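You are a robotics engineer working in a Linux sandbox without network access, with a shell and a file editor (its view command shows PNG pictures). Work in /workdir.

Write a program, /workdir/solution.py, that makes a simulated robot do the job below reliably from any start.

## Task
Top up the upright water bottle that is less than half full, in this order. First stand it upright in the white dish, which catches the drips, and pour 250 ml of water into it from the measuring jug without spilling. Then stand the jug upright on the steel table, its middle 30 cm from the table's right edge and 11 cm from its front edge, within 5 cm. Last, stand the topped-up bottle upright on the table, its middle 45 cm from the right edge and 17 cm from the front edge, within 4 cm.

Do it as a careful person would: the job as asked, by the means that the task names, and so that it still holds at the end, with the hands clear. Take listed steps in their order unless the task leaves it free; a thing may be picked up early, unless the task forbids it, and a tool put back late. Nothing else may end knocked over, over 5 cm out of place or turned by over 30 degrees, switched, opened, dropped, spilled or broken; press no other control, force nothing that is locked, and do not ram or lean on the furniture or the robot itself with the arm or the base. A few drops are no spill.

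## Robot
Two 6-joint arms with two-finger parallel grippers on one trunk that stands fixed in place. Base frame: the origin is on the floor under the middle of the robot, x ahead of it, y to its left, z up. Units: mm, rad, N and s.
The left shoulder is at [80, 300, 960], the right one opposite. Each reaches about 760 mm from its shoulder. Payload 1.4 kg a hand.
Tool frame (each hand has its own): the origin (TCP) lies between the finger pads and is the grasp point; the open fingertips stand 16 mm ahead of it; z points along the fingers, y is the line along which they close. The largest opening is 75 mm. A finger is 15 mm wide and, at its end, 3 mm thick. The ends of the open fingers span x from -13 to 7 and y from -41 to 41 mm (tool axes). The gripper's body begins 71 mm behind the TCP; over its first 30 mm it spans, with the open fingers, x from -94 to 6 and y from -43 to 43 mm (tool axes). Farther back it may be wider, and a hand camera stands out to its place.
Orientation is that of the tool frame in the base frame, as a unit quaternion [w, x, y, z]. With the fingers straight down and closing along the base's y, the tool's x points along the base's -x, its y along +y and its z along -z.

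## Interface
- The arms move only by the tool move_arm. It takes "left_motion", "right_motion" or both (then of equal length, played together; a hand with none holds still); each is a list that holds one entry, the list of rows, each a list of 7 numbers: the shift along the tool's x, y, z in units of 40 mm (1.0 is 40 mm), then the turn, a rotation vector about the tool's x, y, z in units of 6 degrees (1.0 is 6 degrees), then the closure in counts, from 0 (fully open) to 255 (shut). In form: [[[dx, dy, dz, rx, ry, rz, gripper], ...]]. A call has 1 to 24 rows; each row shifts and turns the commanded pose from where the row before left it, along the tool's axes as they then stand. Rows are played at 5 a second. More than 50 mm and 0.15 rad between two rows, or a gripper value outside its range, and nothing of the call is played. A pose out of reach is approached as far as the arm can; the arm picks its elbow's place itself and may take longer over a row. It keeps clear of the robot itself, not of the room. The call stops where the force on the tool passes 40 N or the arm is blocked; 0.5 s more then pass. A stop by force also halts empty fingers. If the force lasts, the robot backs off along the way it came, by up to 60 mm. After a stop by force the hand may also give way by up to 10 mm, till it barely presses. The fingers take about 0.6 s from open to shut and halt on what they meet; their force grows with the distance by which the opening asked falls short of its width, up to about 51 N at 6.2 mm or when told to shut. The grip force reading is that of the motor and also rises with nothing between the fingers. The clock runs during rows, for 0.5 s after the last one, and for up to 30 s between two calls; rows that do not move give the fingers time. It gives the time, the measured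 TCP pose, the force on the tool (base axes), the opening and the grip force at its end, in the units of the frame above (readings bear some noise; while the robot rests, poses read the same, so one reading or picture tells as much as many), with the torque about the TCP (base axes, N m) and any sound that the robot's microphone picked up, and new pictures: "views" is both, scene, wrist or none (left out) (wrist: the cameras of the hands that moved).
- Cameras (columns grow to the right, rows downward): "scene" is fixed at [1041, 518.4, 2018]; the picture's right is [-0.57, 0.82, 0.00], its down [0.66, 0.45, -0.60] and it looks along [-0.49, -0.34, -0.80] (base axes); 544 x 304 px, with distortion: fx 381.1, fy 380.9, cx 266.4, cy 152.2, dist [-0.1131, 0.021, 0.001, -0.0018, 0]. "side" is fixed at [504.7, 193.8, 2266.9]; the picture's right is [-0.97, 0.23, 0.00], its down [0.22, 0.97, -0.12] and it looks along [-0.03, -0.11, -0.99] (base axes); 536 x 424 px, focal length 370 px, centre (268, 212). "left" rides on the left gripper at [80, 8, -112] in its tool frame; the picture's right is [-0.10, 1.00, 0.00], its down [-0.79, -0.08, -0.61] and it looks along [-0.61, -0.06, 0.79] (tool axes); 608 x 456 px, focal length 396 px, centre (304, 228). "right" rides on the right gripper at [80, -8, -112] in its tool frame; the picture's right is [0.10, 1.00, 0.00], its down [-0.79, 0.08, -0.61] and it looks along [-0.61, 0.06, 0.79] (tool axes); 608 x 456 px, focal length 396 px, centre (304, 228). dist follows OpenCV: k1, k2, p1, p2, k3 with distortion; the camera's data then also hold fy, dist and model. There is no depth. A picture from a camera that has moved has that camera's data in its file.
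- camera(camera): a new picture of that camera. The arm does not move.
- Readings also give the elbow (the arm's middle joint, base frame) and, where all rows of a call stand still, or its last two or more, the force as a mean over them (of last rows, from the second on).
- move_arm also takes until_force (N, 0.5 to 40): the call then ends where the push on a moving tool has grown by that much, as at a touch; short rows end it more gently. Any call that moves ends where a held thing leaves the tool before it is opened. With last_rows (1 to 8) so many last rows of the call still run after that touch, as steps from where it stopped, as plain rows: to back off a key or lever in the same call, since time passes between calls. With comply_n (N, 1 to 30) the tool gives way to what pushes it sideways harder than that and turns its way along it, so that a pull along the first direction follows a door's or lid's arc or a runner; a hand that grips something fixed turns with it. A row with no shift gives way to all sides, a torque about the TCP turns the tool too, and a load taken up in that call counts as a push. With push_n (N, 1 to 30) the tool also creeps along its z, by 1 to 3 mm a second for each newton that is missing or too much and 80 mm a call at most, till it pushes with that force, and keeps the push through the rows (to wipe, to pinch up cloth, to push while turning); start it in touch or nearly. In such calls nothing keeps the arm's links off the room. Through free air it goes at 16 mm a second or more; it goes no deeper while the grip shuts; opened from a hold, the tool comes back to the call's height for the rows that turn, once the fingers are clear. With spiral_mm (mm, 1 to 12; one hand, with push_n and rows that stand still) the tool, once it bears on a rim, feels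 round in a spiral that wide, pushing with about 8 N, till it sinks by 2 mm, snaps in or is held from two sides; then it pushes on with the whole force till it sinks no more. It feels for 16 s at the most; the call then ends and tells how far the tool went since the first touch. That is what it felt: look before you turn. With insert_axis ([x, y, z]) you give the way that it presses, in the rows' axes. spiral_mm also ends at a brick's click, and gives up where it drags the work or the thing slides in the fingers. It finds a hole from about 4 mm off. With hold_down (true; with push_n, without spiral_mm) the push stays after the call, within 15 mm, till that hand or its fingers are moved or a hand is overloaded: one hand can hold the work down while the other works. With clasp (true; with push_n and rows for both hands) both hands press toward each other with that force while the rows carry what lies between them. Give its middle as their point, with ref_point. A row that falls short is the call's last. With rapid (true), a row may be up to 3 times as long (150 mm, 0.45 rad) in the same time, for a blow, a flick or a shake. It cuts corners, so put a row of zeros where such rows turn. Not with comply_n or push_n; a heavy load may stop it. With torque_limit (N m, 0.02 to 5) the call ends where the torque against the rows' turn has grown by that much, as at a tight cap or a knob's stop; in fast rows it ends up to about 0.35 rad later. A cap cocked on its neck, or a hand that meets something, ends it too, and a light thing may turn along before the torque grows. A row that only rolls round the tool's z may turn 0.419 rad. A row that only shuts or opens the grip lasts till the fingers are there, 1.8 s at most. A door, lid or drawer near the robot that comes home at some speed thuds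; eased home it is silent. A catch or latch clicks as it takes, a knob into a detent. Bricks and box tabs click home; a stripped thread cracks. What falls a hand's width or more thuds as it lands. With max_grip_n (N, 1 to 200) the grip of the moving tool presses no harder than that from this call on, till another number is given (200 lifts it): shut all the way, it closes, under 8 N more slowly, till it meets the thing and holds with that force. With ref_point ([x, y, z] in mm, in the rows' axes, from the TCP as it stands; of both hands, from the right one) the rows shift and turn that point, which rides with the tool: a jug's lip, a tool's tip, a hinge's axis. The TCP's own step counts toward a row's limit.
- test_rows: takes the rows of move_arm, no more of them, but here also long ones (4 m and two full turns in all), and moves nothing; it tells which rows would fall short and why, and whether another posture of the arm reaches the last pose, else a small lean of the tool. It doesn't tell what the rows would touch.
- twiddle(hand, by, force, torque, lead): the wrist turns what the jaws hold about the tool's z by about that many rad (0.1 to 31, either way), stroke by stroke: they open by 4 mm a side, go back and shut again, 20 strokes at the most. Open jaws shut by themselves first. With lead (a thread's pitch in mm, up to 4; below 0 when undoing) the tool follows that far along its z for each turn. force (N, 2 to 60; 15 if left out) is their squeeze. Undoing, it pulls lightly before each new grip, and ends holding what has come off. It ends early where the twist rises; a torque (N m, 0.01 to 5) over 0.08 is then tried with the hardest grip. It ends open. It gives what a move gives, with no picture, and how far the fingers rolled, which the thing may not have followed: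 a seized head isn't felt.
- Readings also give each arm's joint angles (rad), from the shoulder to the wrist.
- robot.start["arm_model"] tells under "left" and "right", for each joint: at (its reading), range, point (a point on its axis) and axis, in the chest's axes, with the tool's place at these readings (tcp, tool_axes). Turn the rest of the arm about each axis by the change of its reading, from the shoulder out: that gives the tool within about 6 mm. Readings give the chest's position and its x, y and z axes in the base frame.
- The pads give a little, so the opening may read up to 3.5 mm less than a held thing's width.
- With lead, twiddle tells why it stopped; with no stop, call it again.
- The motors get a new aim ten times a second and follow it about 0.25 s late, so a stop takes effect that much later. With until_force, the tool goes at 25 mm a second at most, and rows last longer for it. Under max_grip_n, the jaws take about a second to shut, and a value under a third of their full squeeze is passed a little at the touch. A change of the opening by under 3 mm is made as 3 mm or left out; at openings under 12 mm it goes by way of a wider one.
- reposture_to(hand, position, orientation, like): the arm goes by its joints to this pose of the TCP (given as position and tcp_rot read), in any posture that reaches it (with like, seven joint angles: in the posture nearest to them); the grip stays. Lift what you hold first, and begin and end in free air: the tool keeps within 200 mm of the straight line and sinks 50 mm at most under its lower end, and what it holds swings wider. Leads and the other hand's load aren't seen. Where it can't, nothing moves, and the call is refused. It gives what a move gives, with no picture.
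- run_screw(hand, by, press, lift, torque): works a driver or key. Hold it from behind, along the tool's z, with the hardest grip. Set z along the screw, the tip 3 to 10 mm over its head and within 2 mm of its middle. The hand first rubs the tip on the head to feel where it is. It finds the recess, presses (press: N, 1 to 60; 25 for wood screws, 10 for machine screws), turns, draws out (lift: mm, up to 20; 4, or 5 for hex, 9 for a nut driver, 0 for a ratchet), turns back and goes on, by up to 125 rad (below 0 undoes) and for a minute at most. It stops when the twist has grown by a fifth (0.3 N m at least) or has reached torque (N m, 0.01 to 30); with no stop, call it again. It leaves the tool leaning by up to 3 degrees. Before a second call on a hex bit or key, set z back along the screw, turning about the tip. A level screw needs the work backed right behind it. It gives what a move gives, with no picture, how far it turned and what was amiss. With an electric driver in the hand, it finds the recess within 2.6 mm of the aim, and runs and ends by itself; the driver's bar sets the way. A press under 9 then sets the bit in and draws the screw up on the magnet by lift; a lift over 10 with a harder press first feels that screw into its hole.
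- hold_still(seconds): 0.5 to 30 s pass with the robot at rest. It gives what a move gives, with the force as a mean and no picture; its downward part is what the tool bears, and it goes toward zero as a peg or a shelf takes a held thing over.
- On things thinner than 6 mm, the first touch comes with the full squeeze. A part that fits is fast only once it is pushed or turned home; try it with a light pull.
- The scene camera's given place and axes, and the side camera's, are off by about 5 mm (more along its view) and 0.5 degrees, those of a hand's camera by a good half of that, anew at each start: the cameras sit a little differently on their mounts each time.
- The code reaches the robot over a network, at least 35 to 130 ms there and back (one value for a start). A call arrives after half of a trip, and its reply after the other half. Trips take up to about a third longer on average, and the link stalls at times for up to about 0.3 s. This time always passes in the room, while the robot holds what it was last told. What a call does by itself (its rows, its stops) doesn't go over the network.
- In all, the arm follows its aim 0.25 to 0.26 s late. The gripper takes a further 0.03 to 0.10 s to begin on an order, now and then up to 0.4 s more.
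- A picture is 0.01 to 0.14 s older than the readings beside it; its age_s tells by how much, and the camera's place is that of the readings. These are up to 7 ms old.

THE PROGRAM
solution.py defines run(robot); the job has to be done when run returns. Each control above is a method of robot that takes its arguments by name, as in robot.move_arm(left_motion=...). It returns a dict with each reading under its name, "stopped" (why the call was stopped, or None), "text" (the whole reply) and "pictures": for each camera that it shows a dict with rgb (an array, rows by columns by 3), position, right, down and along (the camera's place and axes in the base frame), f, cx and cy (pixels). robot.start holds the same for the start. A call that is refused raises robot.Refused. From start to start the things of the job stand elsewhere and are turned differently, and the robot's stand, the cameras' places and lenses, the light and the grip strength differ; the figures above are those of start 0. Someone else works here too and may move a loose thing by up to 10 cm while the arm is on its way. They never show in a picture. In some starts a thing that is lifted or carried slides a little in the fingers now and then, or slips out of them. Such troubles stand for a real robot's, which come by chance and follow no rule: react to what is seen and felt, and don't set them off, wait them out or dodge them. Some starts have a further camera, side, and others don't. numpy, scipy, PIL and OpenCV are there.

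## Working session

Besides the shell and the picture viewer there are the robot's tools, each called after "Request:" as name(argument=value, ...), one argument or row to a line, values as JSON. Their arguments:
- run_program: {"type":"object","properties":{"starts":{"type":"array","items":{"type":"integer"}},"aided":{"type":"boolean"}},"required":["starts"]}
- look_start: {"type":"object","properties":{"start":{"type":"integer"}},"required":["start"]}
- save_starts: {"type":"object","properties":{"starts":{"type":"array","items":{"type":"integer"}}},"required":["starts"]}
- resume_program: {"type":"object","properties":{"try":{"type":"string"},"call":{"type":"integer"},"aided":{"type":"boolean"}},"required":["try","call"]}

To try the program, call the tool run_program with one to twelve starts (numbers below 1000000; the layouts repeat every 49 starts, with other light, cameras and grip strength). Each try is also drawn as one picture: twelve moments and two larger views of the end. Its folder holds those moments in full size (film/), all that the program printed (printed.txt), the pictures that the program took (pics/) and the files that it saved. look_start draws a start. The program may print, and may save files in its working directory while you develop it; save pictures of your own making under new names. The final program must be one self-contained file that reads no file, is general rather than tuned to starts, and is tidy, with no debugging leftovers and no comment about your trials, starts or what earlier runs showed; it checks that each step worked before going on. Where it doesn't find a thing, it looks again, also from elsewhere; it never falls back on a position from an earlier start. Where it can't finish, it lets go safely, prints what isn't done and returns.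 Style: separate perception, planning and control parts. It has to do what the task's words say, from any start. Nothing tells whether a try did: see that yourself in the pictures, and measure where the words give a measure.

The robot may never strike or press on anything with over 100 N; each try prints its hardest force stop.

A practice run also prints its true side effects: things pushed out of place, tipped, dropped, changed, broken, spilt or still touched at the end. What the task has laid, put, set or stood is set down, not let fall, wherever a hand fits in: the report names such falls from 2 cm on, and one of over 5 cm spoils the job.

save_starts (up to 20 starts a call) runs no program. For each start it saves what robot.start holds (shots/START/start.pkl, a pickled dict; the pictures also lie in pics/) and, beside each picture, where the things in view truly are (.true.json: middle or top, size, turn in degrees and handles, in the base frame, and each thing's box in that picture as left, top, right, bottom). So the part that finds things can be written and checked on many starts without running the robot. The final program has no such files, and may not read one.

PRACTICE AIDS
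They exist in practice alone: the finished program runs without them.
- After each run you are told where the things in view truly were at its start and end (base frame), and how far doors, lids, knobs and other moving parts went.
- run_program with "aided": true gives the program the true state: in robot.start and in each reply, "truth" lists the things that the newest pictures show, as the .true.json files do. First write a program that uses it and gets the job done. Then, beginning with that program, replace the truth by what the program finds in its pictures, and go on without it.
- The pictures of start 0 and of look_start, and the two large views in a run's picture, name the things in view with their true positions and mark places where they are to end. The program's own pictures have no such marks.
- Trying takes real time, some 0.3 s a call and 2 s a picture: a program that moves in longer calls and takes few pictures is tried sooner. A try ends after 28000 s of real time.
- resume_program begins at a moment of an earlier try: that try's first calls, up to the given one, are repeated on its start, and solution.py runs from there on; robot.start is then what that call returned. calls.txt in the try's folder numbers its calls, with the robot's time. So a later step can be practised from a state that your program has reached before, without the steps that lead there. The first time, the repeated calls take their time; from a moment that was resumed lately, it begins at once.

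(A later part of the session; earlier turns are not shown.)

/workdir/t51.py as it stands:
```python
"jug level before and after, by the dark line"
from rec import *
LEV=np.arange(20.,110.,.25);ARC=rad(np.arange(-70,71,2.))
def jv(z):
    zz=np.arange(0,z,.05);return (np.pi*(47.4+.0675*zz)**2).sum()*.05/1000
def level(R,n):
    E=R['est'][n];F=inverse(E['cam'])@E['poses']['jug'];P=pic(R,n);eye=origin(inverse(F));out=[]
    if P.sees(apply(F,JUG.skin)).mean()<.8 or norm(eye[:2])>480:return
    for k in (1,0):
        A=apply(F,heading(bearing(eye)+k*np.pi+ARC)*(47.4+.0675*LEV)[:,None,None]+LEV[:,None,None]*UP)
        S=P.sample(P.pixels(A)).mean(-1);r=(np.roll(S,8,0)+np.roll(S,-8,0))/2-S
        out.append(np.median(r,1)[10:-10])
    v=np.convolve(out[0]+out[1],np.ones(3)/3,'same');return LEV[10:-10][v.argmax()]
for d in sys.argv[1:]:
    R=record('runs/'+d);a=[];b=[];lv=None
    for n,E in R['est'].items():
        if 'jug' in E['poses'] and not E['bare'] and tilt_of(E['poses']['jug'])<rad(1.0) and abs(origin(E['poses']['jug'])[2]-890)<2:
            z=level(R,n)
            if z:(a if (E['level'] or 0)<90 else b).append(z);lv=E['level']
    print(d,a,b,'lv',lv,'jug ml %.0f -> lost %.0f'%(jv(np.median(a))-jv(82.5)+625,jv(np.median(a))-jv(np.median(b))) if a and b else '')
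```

```bash
cd /workdir && cat src/00_head.py src/90_job.py src/85_pour.py src/80_skills.py
```

```text
"""Tops up the part-filled water bottle with 250 ml from the measuring jug.

Perception fits the contours of the dish, the bottle, the jug and the table to the pictures of
the hand cameras, and one filter estimates their places together with the errors of both arms.
Planning picks views, grips, places and routes from that estimate. Control moves the soft arms,
pours by the water level seen in the bottle, and checks each step before it takes the next.
Units: mm, rad, N, s and ml.
"""
from collections import Counter, namedtuple

import cv2
import numpy as np
from scipy.linalg import block_diag
from scipy.spatial.transform import Rotation

HANDS = ("left", "right")
AMOUNT = 250.0
JUG_GOAL, JUG_LEEWAY = np.array([110.0, 300.0, 0.0]), 50.0  # from the table's front right corner
BOTTLE_GOAL, BOTTLE_LEEWAY = np.array([170.0, 450.0, 0.0]), 40.0
DISH_LEEWAY = 50.0
RANDOM = np.random.default_rng(0)


class Setback(Exception):
    """A step did not work out; the job looks again and plans anew."""


class Defeat(Setback):
    """A step did not work out, and another try could do harm."""


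# ======================================================================================
# The job
# ======================================================================================

class Job:
    """Takes the first step that is not done, judged by what the cameras have seen, until none is left."""
    ZONES = [("right", 300), ("right", 570), ("left", 620), ("left", 350), ("left", 780), ("right", 160)]
    MOST_TRIES = 7  # of each step

    def __init__(self, robot):
        self.robot, self.world = robot, World(robot.start)
        self.hands = Hands(robot, self.world)
        self.handler, self.lookout, self.gauge = self.hands.handler, self.hands.lookout, self.hands.lookout.gauge
        self.layout = Layout(self.world, self.handler)
        self.looked_from, self.defeated = [], False

    def run(self):
        tries, step = Counter(), self.hands.rise
        while step and not self.defeated and tries[step.__name__] < self.MOST_TRIES:
            tries[step.__name__] += 1
            if not self.attempt(step) and not self.free_hands():
                break
            step = self.next_step()
        self.free_hands()
        undone = self.undone()
        print("Not done: " + "; ".join(undone) if undone else f"Done: poured {self.gauge.poured:.0f} ml.")

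    def attempt(self, step, *arguments):
        """Tells whether the step went through."""
        try:
            step(*arguments)
            return True
        except (Setback, self.robot.Refused) as trouble:
            print(f"Setback: {trouble}")
            self.defeated |= isinstance(trouble, Defeat)
            return False

    def free_hands(self):
        """Tells whether both hands have put down what they held."""
        for limb in self.world.limbs.values():
            any(self.attempt(self.hands.free, limb) for _ in range(3))
        return not self.hands.grips

    # ----- the state of the job

    def next_step(self):
        world = self.world
        if not world.table.found:
            return self.find_table
        if world.jug.holder:
            return self.stand_jug if self.is_filled() else self.pour
        if not all(thing.sure for thing in world.loose):
            return self.find_things
        in_dish = world.over_dish(world.bottle.spot)
        if not self.is_filled():
            if not in_dish:
                return self.dish_step(pouring=True) or self.stand_bottle_in_dish
            if self.handler.pouring_azimuth(world.bottle.spot)[1] > 1.5:
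                return self.stand_bottle_on_table
        if not self.is_filled() or not self.is_jug_placed():
            return self.take_jug if self.handler.handle_strain(world.jug.pose) < 0.5 else self.turn_jug
        if not self.is_bottle_placed():
            return self.stand_bottle_on_table if in_dish else self.dish_step() or self.stand_bottle_on_table
        return None if self.is_dish_home() else self.dish_step(bottle_stays=True)

    def dish_step(self, pouring=False, bottle_stays=False):
        """The step that moves the dish, where one is needed."""
        spot = self.layout.dish_spot(pouring, bottle_stays)
        return None if spot is None else lambda: self.move_dish(spot)

    def undone(self):
        checks = [(self.is_filled(), f"the pouring ({self.gauge.poured:.0f} ml are in)"),
                  (self.is_jug_placed(), "standing the jug at its place"),
                  (self.is_bottle_placed(), "standing the bottle at its place"),
                  (norm(self.layout.drawn) < DISH_LEEWAY, "putting the dish back")]
        return [name for done, name in checks if not done]

    def is_filled(self):
        return self.gauge.poured > AMOUNT - 2 * Pour.SHORTFALL

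    def is_jug_placed(self):
        jug = self.world.jug
        return (jug.sure and not jug.holder
                and apart(apply(jug.pose, JUG.MIDDLE), self.world.table.spot + JUG_GOAL) < JUG_LEEWAY - 8)

    def is_bottle_placed(self):
        bottle = self.world.bottle
        return (bottle.sure and not bottle.holder and not self.world.over_dish(bottle.spot)
                and apart(bottle.spot, self.world.table.spot + BOTTLE_GOAL) < BOTTLE_LEEWAY - 2)

    def is_dish_home(self):
        return norm(self.layout.drawn) < DISH_LEEWAY - 4

    # ----- looking

    def find_table(self):
        right, corner = self.world.limbs["right"], self.world.table.spot
        self.hands.view(right, [corner + lattice((-65, 5, 75, 145), (-80, -30, 30, 90))],
                        lambda eyes: norm((eyes - corner - (45, 150, 0)) * (0.01, 0.005, 0)), self.looked_from)
        if not self.lookout.find_table(right):
            self.looked_from.append(origin(right.camera()))
            raise Setback("the table's corner is not to be seen")

    def find_things(self):
        world = self.world
        first_time = not any(thing.found for thing in world.loose)
        eyes = []
        for count, (hand, middle) in enumerate(self.ZONES):
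            if all(thing.found for thing in world.loose) and not (first_time and count < 4):
                break
            limb, zone = world.limbs[hand], lattice((30, 140, 250), middle + np.array([-110, 0, 110]), (0, 140))
            self.hands.view(limb, [world.table.spot + zone], shunned=self.looked_from)
            self.lookout.look(limb, world.loose)
            eyes.append(origin(limb.camera()))
        for thing in world.loose:
            if not thing.found:
                self.looked_from += eyes
                raise Setback(f"the {thing.name} is not to be seen")
            if not thing.sure:
                self.hands.seek(thing)

    # ----- the dish and the bottle

    def move_dish(self, spot):
        """Pinches the rim of the empty dish and slides it to a spot."""
        dish, hands = self.world.dish, self.hands
        self.layout.moves += 1
        limb, grip, frame = self.handler.dish_stroke(spot)
        stood = hands.take(limb, dish, grip, [frame])
        try:
            for _ in range(3):
                hands.lead(dish, frame)
                hands.arms[limb].settle(3, origin(dish.frame), rounds=2)
                hands.check(dish)
                if apart(dish.spot, spot) < 3:
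                    break
            hands.let_go(limb)
            self.lookout.look(self.world.other(limb), [dish])
        finally:
            self.layout.drawn += (dish.spot - stood) * (1, 1, 0)

    def stand_bottle_in_dish(self):
        bottle, dish = self.world.bottle, self.world.dish

        def place():
            return self.handler.bottle_pose(dish.spot + DISH.FLOOR)

        self.take_bottle(dish.spot + DISH.FLOOR)
        self.hands.hover(bottle, place, dish)
        self.set_down(bottle, place(), dish)

    def stand_bottle_on_table(self):
        """Where the dish is near, the bottle comes down a little off it and is then moved up to it."""
        bottle, dish = self.world.bottle, self.world.dish

        def place(gap=Layout.TOUCHING + 15):
            spot = self.layout.bottle_spot()
            return self.handler.bottle_pose(spot + unit(spot - dish.spot) * max(gap - apart(spot, dish.spot), 0))

        self.take_bottle(self.layout.bottle_spot())
        self.hands.hover(bottle, place, dish)
        self.hands.lead(bottle, shifted(place(), UP * 10))
        self.set_down(bottle, place(gap=0), dish, self.world.jug)

    def take_bottle(self, spot):
        """Lifts the bottle, clear of the dish's wall, by the grip that suits the spot it is to go to."""
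        bottle, dish = self.world.bottle, self.world.dish
        weight = BOTTLE.EMPTY_WEIGHT + WATER_WEIGHT * BOTTLE.volume(self.gauge.level)
        limb, grip = self.handler.neck_grip(spot, weight)
        self.hands.take(limb, bottle, grip, [standing(spot + UP * LIFT["bottle"] / 2, yaw_of(bottle.pose))], [dish])
        self.hands.lift(bottle, weight, dish.spot if self.world.over_dish(bottle.spot) else None)

    # ----- the jug

    def turn_jug(self):
        """Pinches the rim and slides the jug round, so that its handle comes within reach."""
        jug, limb = self.world.jug, self.handler.pourer
        grip, path = self.handler.jug_stroke()
        self.hands.take(limb, jug, grip, path[1::2])
        arm = self.hands.arms[limb]
        arm.follow(arm.goal[None], STEADY, Handler.SLIDING_LOAD)
        self.hands.lead(jug, path)
        self.hands.let_go(limb)
        self.world.loosen(jug, variances((8, 8, 0), (0, 0, 8)))
        self.lookout.look(self.world.other(limb), [jug])

    def take_jug(self):
        jug = self.world.jug
        self.hands.take(self.handler.pourer, jug, self.handler.handle_grip, [shifted(jug.pose, UP * LIFT["jug"])])
        self.hands.lift(jug, Handler.JUG_WEIGHT - WATER_WEIGHT * self.gauge.poured)

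    def pour(self):
        Pour(self.hands).run()

    def stand_jug(self):
        jug, frame = self.world.jug, self.handler.jug_pose()
        way = [*line_between(jug.pose, shifted(frame, UP * LIFT["jug"]), 3), frame]
        tools = [each @ inverse(jug.frame) for each in way] + [frame @ self.handler.handle_grip.stand_off]
        self.hands.watch(jug.holder, tools, [(jug, each) for each in way], [apply(frame, JUG.skin)])
        self.hands.check(jug, self.world.dish, self.world.bottle)
        jug.holder.centre = apply(jug.frame, Handler.CENTRES["jug"])
        self.hands.hover(jug, lambda: frame)
        self.set_down(jug, frame)

    def set_down(self, thing, frame, *near):
        watcher = self.world.other(thing.holder)
        self.hands.put(thing, frame)
        self.lookout.look(watcher, [*near, thing])


def run(robot):
    Job(robot).run()
# ======================================================================================
# Control: pouring
# ======================================================================================

class Pour:
    """Tilts the lifted jug about its lip, which the watching camera keeps over the bottle's mouth,
    until the level in the bottle has risen by the amount."""
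    RELEASE, LAST_HEAD = 19.0, 24.0  # what one step of the tilt brings above the lip, and what is to stay there
    AFTERFLOW, SHORTFALL = 1.1, 10.0  # how long before the amount is reached the tilt is taken back; ml
    TILTS = rad([28, 45, 65])  # at first, midway and near the end
    BACK, EASED = 35.0, 4.0  # how far the lip is kept back before and after, and while the jug is righted

    def __init__(self, hands):
        self.hands, self.world, self.lookout, self.gauge = hands, hands.world, hands.lookout, hands.lookout.gauge
        self.jug, self.bottle = self.world.jug, self.world.bottle
        self.limb = self.jug.holder
        self.arm, self.watcher = hands.arms[self.limb], self.world.other(self.limb)
        self.azimuth = hands.handler.pouring_azimuth(self.bottle.spot)[0]
        self.tilt, self.transfer = self.TILTS[0], None
        self.wanted = AMOUNT - self.gauge.poured
        self.usual_score, self.blind_looks = 0.0, 0

    def run(self):
        self._approach()
        try:
            for _ in range(3):
                self._stream()
                self._pause()
                if self.gauge.poured > AMOUNT - self.SHORTFALL:
                    break
        finally:
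            if self.hands.holds(self.limb):
                self._aim(self.tilt - rad(8), self.EASED)
                self._aim(self.tilt, self.BACK)

    def _pose(self, tilt, back=0.0):
        return Handler.pouring_pose(apply(self.bottle.pose, BOTTLE.MOUTH), self.azimuth, tilt, back)

    def _approach(self):
        """Brings the jug near, and finds how it lies to the bottle from ahead and then from the side."""
        self._watch(rad(5), line_between(self.jug.pose, self._pose(self.tilt, self.BACK), 3))
        self._check_bottle()
        self.limb.centre = self._centre()
        self.hands.carry(self.jug, self._pose(self.tilt, self.BACK))
        self._check_bottle()
        shunned = []
        for _ in range(3):
            self._watch(rad(60), shunned=shunned)
            if self.jug in self._check_bottle():
                break
            shunned.append(origin(self.watcher.camera()))
        else:
            raise Setback("the jug's lip is not to be seen")
        self._aim(self.tilt)
        self.gauge.start(self.lookout.picture(self.watcher), inverse(self.watcher.camera()) @ self.bottle.pose)
        self.transfer = Transfer(self.gauge, self.world.clock)

    def _watch(self, angle, way=(), shunned=()):
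        """Takes the watcher to a view from this angle off the spout's direction."""
        def liking(eyes):
            sights = eyes - apply(self.bottle.pose, BOTTLE.MOUTH)
            return 1.5 * wrap(bearing(sights) - self.azimuth - angle) ** 2 + ((sights[:, 2] - 60) / 120) ** 2

        first, middle, last = (self._pose(tilt) for tilt in self.TILTS)
        frames = [self.jug.pose, *way, first, last]
        bottle = apply(self.bottle.pose, np.concatenate([circle(30, height, 5)[0] for height in (60, 120, 180, 233)]))
        sights = [bottle, bottle, apply(first, JUG.rim[0]), apply(middle, JUG.skin), apply(last, JUG.rim[0])]
        self.hands.watch(self.limb, [frame @ inverse(self.jug.frame) for frame in frames],
                         [(self.jug, frame) for frame in frames], sights, liking, shunned)

    def _check_bottle(self):
        before = self.bottle.spot
        seen = self.hands.check(self.jug, self.bottle)
        if self.bottle not in seen or apart(before, self.bottle.spot) > 20:
            self.bottle.sure = self.world.dish.sure = False
            raise Setback("the bottle is not where it was")
        return seen

    def _stream(self):
        """Tilts on, while the lip is in its place, till the water on its way makes up the amount."""
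        transfer, most_held = self.transfer, 0.0
        for _ in range(120):
            miss = self._look()
            if transfer.moved + transfer.flow * self.AFTERFLOW > self.wanted:
                return
            most_held = max(most_held, transfer.held) if transfer.moved > 80 else 0.0
            if transfer.faint_looks > 5 or transfer.held < max(most_held - 80, self.wanted - 20):
                raise Defeat("the level in the bottle doesn't rise as it should")
            capacity = JUG.capacity(self.tilt)
            kept = np.clip(transfer.held - self.wanted - self.LAST_HEAD, capacity - self.RELEASE, capacity)
            self._aim(JUG.brimming_tilt(kept) if miss < 5 else self.tilt)
        raise Setback("the pouring takes too long")

    def _pause(self):
        """Ends the stream, lets the last drops fall and reads the calm level."""
        self._aim(self.tilt - rad(7), self.EASED)
        for _ in range(2):
            self._aim(self.tilt, self.EASED)
            self._look()

    def _look(self):
        """Follows the bottle, the jug and the level. Gives how far the lip is off its place."""
        lookout, watcher = self.lookout, self.watcher
        if not self.hands.holds(self.limb):
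            raise Setback("the jug has slipped out")
        picture = lookout.picture(watcher)
        if not lookout.track(watcher, picture, self.bottle, tries=0):
            self._check_bottle()
        score = lookout.track(watcher, picture, self.jug, tries=0, least=0.8 * self.usual_score)
        seen = score or lookout.locate(watcher, picture, self.jug)
        self.usual_score, self.blind_looks = score, 0 if seen else self.blind_looks + 1
        if self.blind_looks > 3:
            raise Setback("the jug's lip is not to be seen")
        self.transfer.follow(picture, self.tilt, self.world.clock)
        return apart(apply(self.jug.pose, JUG.LIP), apply(self._pose(self.tilt), JUG.LIP))

    def _centre(self):
        """Where the jug's weight hangs in the tool; the water runs toward the spout as it tilts."""
        return apply(self.jug.frame, Handler.CENTRES["jug"] + (25 * self.tilt, 0, 0))

    def _aim(self, tilt, back=0.0):
        self.tilt = max(tilt, 0.0)
        self.limb.centre = self._centre()
        self.arm.take_up(0.5)
        self.hands.lead(self.jug, self._pose(self.tilt, back),
                        weight=Handler.JUG_WEIGHT - WATER_WEIGHT * self.gauge.poured)


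# ======================================================================================
# Control: looking, taking, carrying and putting down
# ======================================================================================

class Hands:
    """The two arms at work: one handles a thing while the other one's camera watches."""
    LEAST_SQUEEZE = 8.0

    def __init__(self, robot, world):
        self.world = world
        self.lookout, self.scout, self.handler = Lookout(robot, world), Scout(world), Handler(world)
        self.arms = {limb: Arm(robot, world, limb) for limb in world.limbs.values()}
        self.grips = {}  # of the limbs whose fingers are at a thing
        self.sources = {}  # the poses from which the things in the air were lifted
        self.blind_spots = []  # from where the thing that is to be taken did not show

    # ----- empty hands

    def rise(self):
        """Brings both hands up from beside the table's front edge."""
        for limb, arm in self.arms.items():
            tool = limb.chain.forward(limb.posture)[0]
            raised = pose(origin(tool) + (-20, 0, 200), rotation((0, -0.6, 0)) @ tool[:3, :3])
            arm.travel(limb.chain.solve(line_between(tool, raised, 6))[0])

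    def go(self, limb, posture, opening=75.0):
        if norm(posture - limb.posture) < 0.02:
            return
        route = self.scout.route(Room(self.world, limb), limb.posture, posture, opening)
        if route is None:
            raise Setback(f"there is no free way for the {limb.hand} hand")
        self.arms[limb].open(opening, wait=False)
        self.arms[limb].travel(route)

    def view(self, limb, sights, liking=from_above, shunned=()):
        self.go(limb, self.scout.view(Room(self.world, limb), sights, liking, shunned))

    def watch(self, limb, tools, places, sights=None, liking=from_above, shunned=()):
        """Takes the other hand to a view of the places, (thing, pose) pairs, and out of the way of
        this limb, whose tool is to pass these poses."""
        watcher = self.world.other(limb)
        room = Room(self.world, watcher, places=places, postures=np.r_[[limb.posture], limb.solve(np.array(tools))[0]])
        sights = sights or [apply(frame, thing.shape.skin) for thing, frame in places]
        self.go(watcher, self.scout.view(room, sights, liking, shunned))

    def seek(self, thing):
        """Makes sure of a thing's pose, looking from up to four places."""
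        near = min(self.world.limbs.values(), key=lambda limb: apart(limb.shoulder, thing.spot))
        shunned = [] if thing.first_eye is None else [thing.first_eye]
        for limb in (near, self.world.other(near)) * 2:
            self.view(limb, [apply(thing.pose, thing.shape.skin)], shunned=shunned)
            self.lookout.look(limb, self.world.loose)
            if thing.sure:
                return
            shunned.append(origin(limb.camera()))
        thing.found = False
        raise Setback(f"the {thing.name} is not to be seen")

    # ----- taking and letting go

    def take(self, limb, thing, grip, later=(), near=()):
        """Grips a thing and tells where it stood. It is to pass the later poses; the near things are
        kept in view as well."""
        arm, planned = self.arms[limb], thing.pose
        self.watch(limb, [planned @ grip.stand_off] + [frame @ grip.seat for frame in (planned, *later)],
                   [(thing, frame) for frame in (planned, *later)] + [(other, other.pose) for other in near],
                   shunned=self.blind_spots)
        self.go(limb, limb.solve(thing.pose @ grip.stand_off)[0], grip.opening)
        self._make_sure(limb, thing, planned)
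        self.grips[limb] = grip
        arm.take_up(0.7)
        arm.open(grip.opening, wait=False)
        arm.move(thing.pose @ np.array([grip.stand_off, grip.frame]), STEADY)
        self._make_sure(limb, thing, planned)
        arm.take_up(0.7)
        arm.move(thing.pose @ grip.frame, GENTLE)
        arm.settle(3)
        arm.shut(grip.force)
        if not self.holds(limb):
            thing.sure = False
            raise Setback(f"the fingers missed the {thing.name}")
        stood, self.blind_spots = thing.spot, []
        self.world.attach(thing, limb, grip.seat)
        limb.centre = apply(thing.frame, Handler.CENTRES[thing.name])
        return stood

    def _make_sure(self, limb, thing, planned):
        """Checks by both cameras that a thing still stands where the grip was planned for."""
        watched = self.lookout.look(self.world.other(limb), [thing])
        step = step_between(planned, thing.pose)
        if not thing.sure or norm(step[:3]) > 25 or not thing.shape.ROUND and abs(step[5]) > rad(15):
            raise Setback(f"the {thing.name} has been moved")
        if not self.lookout.glance(limb, thing) and not watched:
            thing.sure = False
            self.blind_spots.append(origin(self.world.other(limb).camera()))
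            raise Setback(f"the {thing.name} is not where it was")

    def holds(self, limb):
        narrowest, widest = self.grips[limb].widths
        return narrowest <= limb.opening <= widest and limb.squeeze > self.LEAST_SQUEEZE

    def let_go(self, limb):
        """Takes the load off the arm, opens the fingers and draws them back."""
        arm, grip, thing = self.arms[limb], self.grips[limb], self.world.held_by(limb)
        if limb.weight:
            arm.follow(arm.goal[None], STEADY, 0.0)
        if thing:
            self.world.stand(thing, thing.spot, yaw_of(thing.pose), 8)
            self.sources.pop(thing, None)
        arm.open(grip.opening)
        del self.grips[limb]
        arm.move(limb.tool(arm.goal) @ inverse(grip.frame) @ grip.stand_off, STEADY)

    # ----- held things

    def lift(self, thing, weight, over=None):
        """Takes up a thing's weight, of which a guess is given, and raises it; over a spot, if one is given."""
        arm, frame = self.arms[thing.holder], standing(thing.spot, yaw_of(thing.pose))
        self.sources[thing] = frame = shifted(frame, 0 if over is None else (over - thing.spot) * (1, 1, 0))
        arm.follow(arm.goal[None], STEADY, weight)
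        self.lead(thing, shifted(frame, np.outer((10, LIFT[thing.name]), UP)))
        arm.settle(10, origin(thing.frame), rounds=2)
        self.world.loosen(thing, thing.slide(1))
        self.check(thing)

    def check(self, thing, *near):
        """Makes sure of the hold, and looks how the thing sits in the fingers. Tells which things were seen."""
        if not self.holds(thing.holder):
            raise Setback(f"the {thing.name} has slipped out")
        return self.lookout.look(self.world.other(thing.holder), [*near, thing])

    def confirm(self, thing, frame, *near):
        """Like check, but looks from other places till the thing, which is to go to this pose, and the
        near ones are all seen."""
        limb, shunned, missed = thing.holder, [], {thing, *near}
        for count in range(4):
            if count:
                shunned.append(origin(self.world.other(limb).camera()))
                places = [(thing, frame)] + [(each, each.pose) for each in (thing, *near)]
                self.watch(limb, [frame @ inverse(thing.frame), frame @ self.grips[limb].stand_off], places,
                           shunned=shunned)
            missed -= {each for each in self.check(thing, *near) if each.sure}
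            if not missed:
                return
        for each in near:
            each.sure = False
        raise Setback(f"the {missed.pop().name} is not to be seen")

    def lead(self, thing, frames, pace=STEADY, weight=None):
        """Takes a held thing on straight lines through these poses."""
        self.arms[thing.holder].move(frames @ inverse(thing.frame), pace, weight)

    def carry(self, thing, frame):
        limb = thing.holder
        self.lead(thing, self.handler.carry_route(thing, limb.tool(self.arms[limb].goal) @ thing.frame, frame))
        self.arms[limb].settle(5, origin(thing.frame), rounds=2)

    def hover(self, thing, place, *near):
        """Brings a held thing upright above the pose that place() gives by the newest pictures."""
        for _ in range(4):
            self.carry(thing, shifted(place(), UP * LIFT[thing.name]))
            self.confirm(thing, place(), *near)
            if apart(thing.spot, origin(place())) < 8 and tilt_of(thing.pose) < rad(3.5):
                return
        raise Setback(f"the {thing.name} can't be brought over its place")

    def put(self, thing, frame):
        """Sets a held thing down from above and lets go of it, unless it comes to rest too high."""
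        limb, arm, weight = thing.holder, self.arms[thing.holder], thing.holder.weight
        if norm(thing.spot - origin(frame)) > 18:
            self.lead(thing, shifted(frame, UP * 10))
        self.lead(thing, frame, GENTLE)
        arm.follow(arm.goal[None], STEADY, 0.0)
        if thing.spot[2] - origin(frame)[2] > 20 and self.holds(limb):
            self.lead(thing, shifted(frame, UP * LIFT[thing.name]), weight=weight)
            raise Setback(f"something is under the {thing.name}")
        self.let_go(limb)

    def free(self, limb):
        """Puts what the limb has lifted back where it was, and clears the hand."""
        arm, thing = self.arms[limb], self.world.held_by(limb)
        if thing in self.sources and limb.weight and self.holds(limb):
            frame = self.sources[thing]
            if apart(thing.spot, origin(frame)) > 10:
                raised = shifted(frame, UP * LIFT[thing.name])
                self.lead(thing, shifted(thing.pose, UP * max(origin(raised)[2] - thing.spot[2], 0)))
                self.carry(thing, raised)
            self.put(thing, frame)
        elif limb in self.grips:
            arm.follow(limb.posture[None], STEADY, 0.0)
            self.let_go(limb)
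```

```bash
cd /workdir && export OMP_NUM_THREADS=1 OPENBLAS_NUM_THREADS=1 && grep -n -i "raised\|Setback\|stand_bottle_on_table\|free_hands" runs/022_start116/log.txt | cut -c1-200 | head -20; timeout 500 python3 t51.py 022_start111 022_start113 022_start114 022_start115 022_start116 022_start118 022_start120 022_start124 2>&1 | cut -c1-200
```

```text
387:206  197.5  3294s STAND_BOTTLE_ON_TABLE
395:212  210.0  3396s   r 6 move<take<take_bottle<stand_bottle_on_table miss[-2. -1. -1.] dq[ 0.2 -0.3  0.2  0.7  0.4 -0. ] w74.8 g0.1 F[-9. -4. -4.] W0.0 lead2 
400:215  212.3  3406s   r 1 move<take<take_bottle<stand_bottle_on_table miss[-1. -0. -2.] dq[ 0.  -0.   0.   0.4  0.1 -0.2] w74.8 g0.1 F[-8. -4. -4.] W0.0 lead3 
401:216  213.8  3437s   r 5 take<take_bottle<stand_bottle_on_table<g miss[1. 0. 4.] dq[-0.1 -0.  -0.2 -0.5 -0.4 -0.1] w25.1 g22.2 F[-4. -2.  0.] W0.0 lead3 
402:217  217.9  3443s   r rep lift<take_bottle<stand_bottle_on_table<g miss[1. 1. 3.] dq[-0.  -0.  -0.1 -0.6 -0.3 -0.1] w25.1 g22.2 F[-2. -1.  1.] W4.8 lead54 
403:218  218.7  3447s   r rep lift<take_bottle<stand_bottle_on_table<g miss[1. 0. 4.] dq[-0.1 -0.  -0.2 -0.6 -0.3 -0.1] w25.1 g22.9 F[-8. -6. -6.] W4.8 lead54 
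404:219  219.5  3451s   r rep lift<take_bottle<stand_bottle_on_table<g miss[1. 0. 6.] dq[-0.1 -0.1 -0.2 -0.7 -0.3 -0. ] w25.1 g22.5 F[-5. -4. -5.] W4.8 lead54 
407:221  222.2  3471s RAISED Setback('the right arm stopped: stopped (right hand): the held thing left the tool; the commanded pose is now the measured one') _done<_reposture<follow<move<lead<lift<tak
408:221  222.2  3471s FREE_HANDS
409:222  222.2  3479s   r rep free<attempt<<genexpr><free_hands miss[-0.  0.  0.] dq[ 0.   0.   0.   0.  -0.1  0. ] w0.0 g32.3 F[-2. -0. -2.] W4.8 lead0 
410:223  222.9  3486s   r 1 free<attempt<<genexpr><free_hands miss[-0.  0.  0.] dq[ 0.   0.   0.   0.  -0.1  0. ] w0.0 g32.5 F[-2. -1. -1.] W0.0 lead0 
418:226  226.8  3525s STAND_BOTTLE_ON_TABLE
424:230  230.6  3589s   r 6 move<take<take_bottle<stand_bottle_on_table miss[-5. -3. -1.] dq[ 0.1 -1.   1.   0.6  0.2 -0.1] w75.0 g0.1 F[-7. -4. -5.] W0.0 lead2 
429:233  233.1  3607s   r 1 move<take<take_bottle<stand_bottle_on_table miss[-1.  0. -1.] dq[ 0.1 -0.2  0.4 -0.2  0.2 -0.1] w75.0 g0.0 F[-4. -3. -2.] W0.0 lead2 
430:234  234.4  3648s   r 5 take<take_bottle<stand_bottle_on_table<g miss[ 0.  1. -0.] dq[ 0.1  0.1  0.  -0.2  0.3 -0. ] w25.1 g22.2 F[-3. -2. -0.] W0.0 lead2 
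431:235  238.6  3654s   r rep lift<take_bottle<stand_bottle_on_table<g miss[0. 0. 2.] dq[ 0.  -0.1  0.  -0.3  0.2 -0. ] w25.1 g22.6 F[-1. -1. -0.] W4.8 lead56 
432:236  239.4  3660s   r rep lift<take_bottle<stand_bottle_on_table<g miss[-0.  1.  2.] dq[ 0.2 -0.1 -0.1 -0.2  0.4 -0. ] w25.1 g22.5 F[-1. -0. -2.] W4.8 lead56 
433:237  240.2  3668s   r rep lift<take_bottle<stand_bottle_on_table<g miss[0. 0. 2.] dq[ 0.  -0.1 -0.1 -0.3  0.  -0. ] w25.1 g22.6 F[-1. -1. -3.] W4.8 lead56 
448:249  249.0  3772s   r rep move<lead<stand_bottle_on_table<g miss[ 4.  4. 14.] dq[  0.1   5.8 -15.   11.6  -0.2   0.4] w25.1 g23.0 F[ 9.  4. -2.] W4.8 lead59 
449:250  251.1  3778s   r rep move<lead<stand_bottle_on_table<g miss[2. 3. 8.] dq[ 0.1  2.8 -7.4  5.8 -0.1  0.1] w25.1 g22.3 F[ 1.  1. -5.] W4.8 lead59 
022_start111 [np.float64(78.5), np.float64(79.25), np.float64(78.0), np.float64(80.5), np.float64(79.0), np.float64(79.0), np.float64(80.25), np.float64(79.5), np.float64(79.0), np.float64(79.5), np.f
022_start113 [np.float64(78.25), np.float64(79.0), np.float64(79.5), np.float64(77.5), np.float64(78.75), np.float64(84.25)] [np.float64(48.5), np.float64(46.75), np.float64(46.75), np.float64(48.0), 
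022_start114 [np.float64(78.5), np.float64(79.75), np.float64(79.25), np.float64(79.0), np.float64(78.5), np.float64(78.75), np.float64(79.5)] [np.float64(48.5), np.float64(106.0), np.float64(79.25), 
022_start115 [np.float64(77.5), np.float64(78.25), np.float64(78.0)] [np.float64(59.75), np.float64(52.5), np.float64(51.75), np.float64(45.75), np.float64(46.5), np.float64(46.5), np.float64(47.25)] 
022_start116 [np.float64(78.5), np.float64(79.0), np.float64(78.75), np.float64(79.25), np.float64(79.25), np.float64(78.75), np.float64(79.0)] [np.float64(44.25), np.float64(40.25), np.float64(40.25)
022_start118 [np.float64(78.75), np.float64(79.5), np.float64(79.25), np.float64(78.75), np.float64(78.75), np.float64(76.5)] [np.float64(47.75), np.float64(49.0), np.float64(48.5), np.float64(83.0), 
022_start120 [np.float64(77.25), np.float64(79.5), np.float64(79.75), np.float64(79.25), np.float64(78.75), np.float64(79.5)] [np.float64(46.5), np.float64(50.0), np.float64(50.0), np.float64(49.0), n
022_start124 [np.float64(78.75), np.float64(80.0), np.float64(79.5), np.float64(80.0), np.float64(79.5), np.float64(79.75), np.float64(79.25), np.float64(80.25), np.float64(79.25)] [np.float64(47.5), 
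```

View /workdir/runs/022_start116/film.png

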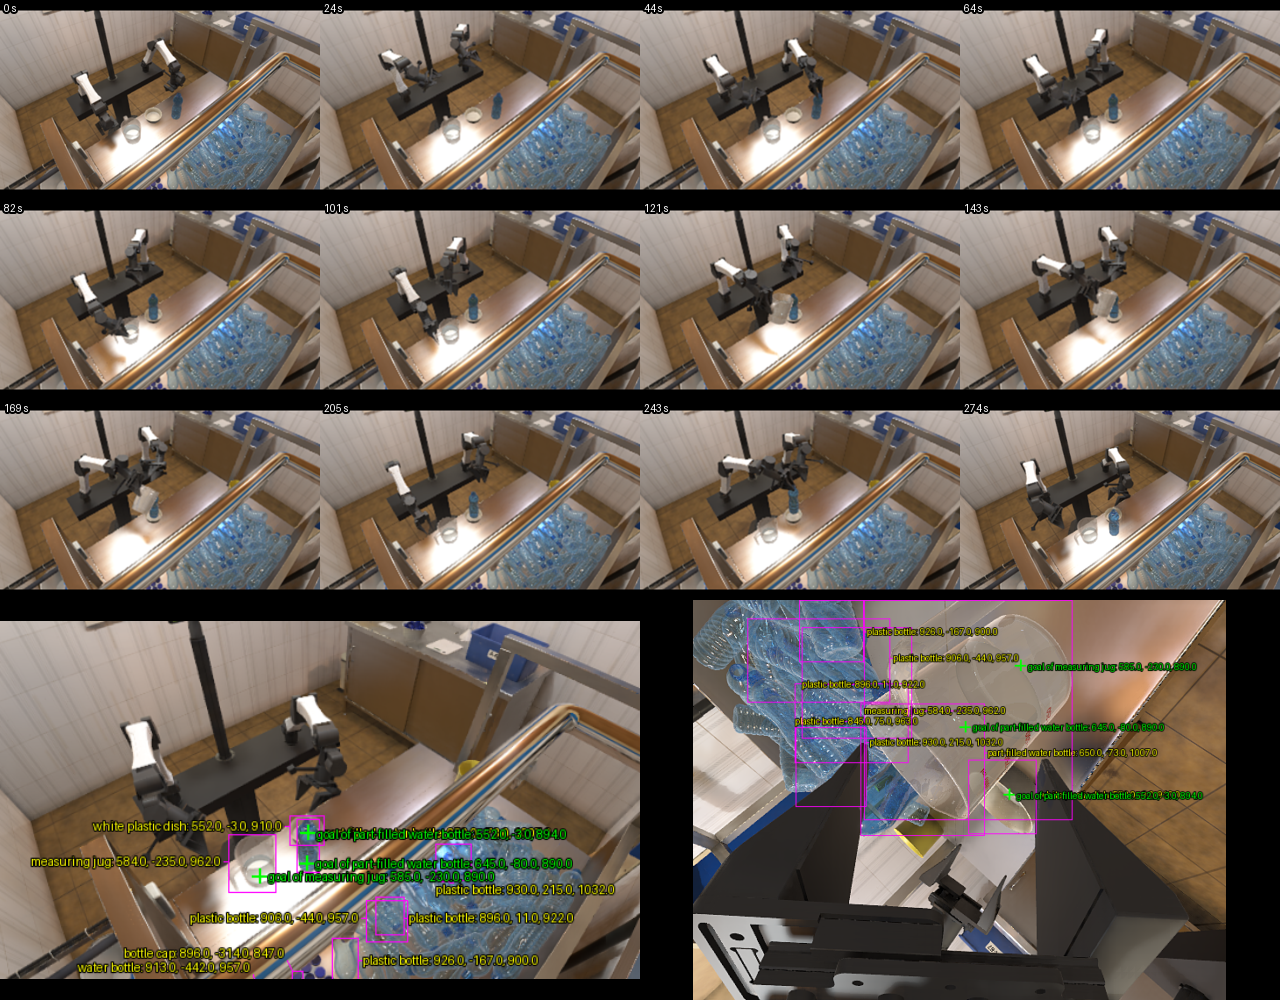

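```bash
cd /workdir && export OMP_NUM_THREADS=1 OPENBLAS_NUM_THREADS=1 && cat t51.py; timeout 500 python3 t51.py 022_start111 022_start113 022_start114 022_start115 022_start116 022_start118 022_start120 022_start124 2>&1 | sed 's/np.float64//g; s/[()]//g' | cut -c1-330
```

```text
"jug level before and after, by the dark line"
from rec import *
LEV=np.arange(20.,110.,.25);ARC=rad(np.arange(-70,71,2.))
def jv(z):
    zz=np.arange(0,z,.05);return (np.pi*(47.4+.0675*zz)**2).sum()*.05/1000
def level(R,n):
    E=R['est'][n];F=inverse(E['cam'])@E['poses']['jug'];P=pic(R,n);eye=origin(inverse(F));out=[]
    if P.sees(apply(F,JUG.skin)).mean()<.8 or norm(eye[:2])>480:return
    for k in (1,0):
        A=apply(F,heading(bearing(eye)+k*np.pi+ARC)*(47.4+.0675*LEV)[:,None,None]+LEV[:,None,None]*UP)
        S=P.sample(P.pixels(A)).mean(-1);r=(np.roll(S,8,0)+np.roll(S,-8,0))/2-S
        out.append(np.median(r,1)[10:-10])
    v=np.convolve(out[0]+out[1],np.ones(3)/3,'same');return LEV[10:-10][v.argmax()]
for d in sys.argv[1:]:
    R=record('runs/'+d);a=[];b=[];lv=None
    for n,E in R['est'].items():
        if 'jug' in E['poses'] and not E['bare'] and tilt_of(E['poses']['jug'])<rad(1.0) and abs(origin(E['poses']['jug'])[2]-890)<2:
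            z=level(R,n)
            if z:(a if (E['level'] or 0)<90 else b).append(z);lv=E['level']
    print(d,a,b,'lv',lv,'jug ml %.0f -> lost %.0f'%(jv(np.median(a))-jv(82.5)+625,jv(np.median(a))-jv(np.median(b))) if a and b else '')
022_start111 [78.5, 79.25, 78.0, 80.5, 79.0, 79.0, 80.25, 79.5, 79.0, 79.5, 79.5, 79.5, 79.0, 78.5, 79.0] [47.75, 49.5, 49.0, 25.5, 50.0, 48.5, 47.25] lv 170.63653456901872 jug ml 594 -> lost 256
022_start113 [78.25, 79.0, 79.5, 77.5, 78.75, 84.25] [48.5, 46.75, 46.75, 48.0, 48.0, 48.0, 49.0, 48.75, 48.75, 48.5] lv 167.73997113610835 jug ml 593 -> lost 257
022_start114 [78.5, 79.75, 79.25, 79.0, 78.5, 78.75, 79.5] [48.5, 106.0, 79.25, 95.5, 48.0, 48.0, 49.0] lv 166.76981346130918 jug ml 594 -> lost 252
022_start115 [77.5, 78.25, 78.0] [59.75, 52.5, 51.75, 45.75, 46.5, 46.5, 47.25] lv 168.97507917786677 jug ml 586 -> lost 258
022_start116 [78.5, 79.0, 78.75, 79.25, 79.25, 78.75, 79.0] [44.25, 40.25, 40.25, 41.0, 40.5, 40.0, 99.75, 40.75, 41.5, 43.5] lv 168.46379419987807 jug ml 594 -> lost 317
022_start118 [78.75, 79.5, 79.25, 78.75, 78.75, 76.5] [47.75, 49.0, 48.5, 83.0, 47.0, 47.25, 47.5] lv 172.14760781509395 jug ml 592 -> lost 260
022_start120 [77.25, 79.5, 79.75, 79.25, 78.75, 79.5] [46.5, 50.0, 50.0, 49.0, 44.5, 46.0, 46.25] lv 170.11604689137386 jug ml 598 -> lost 276
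022_start124 [78.75, 80.0, 79.5, 80.0, 79.5, 79.75, 79.25, 80.25, 79.25] [47.5, 47.25] lv 168.17566015850323 jug ml 599 -> lost 269
```

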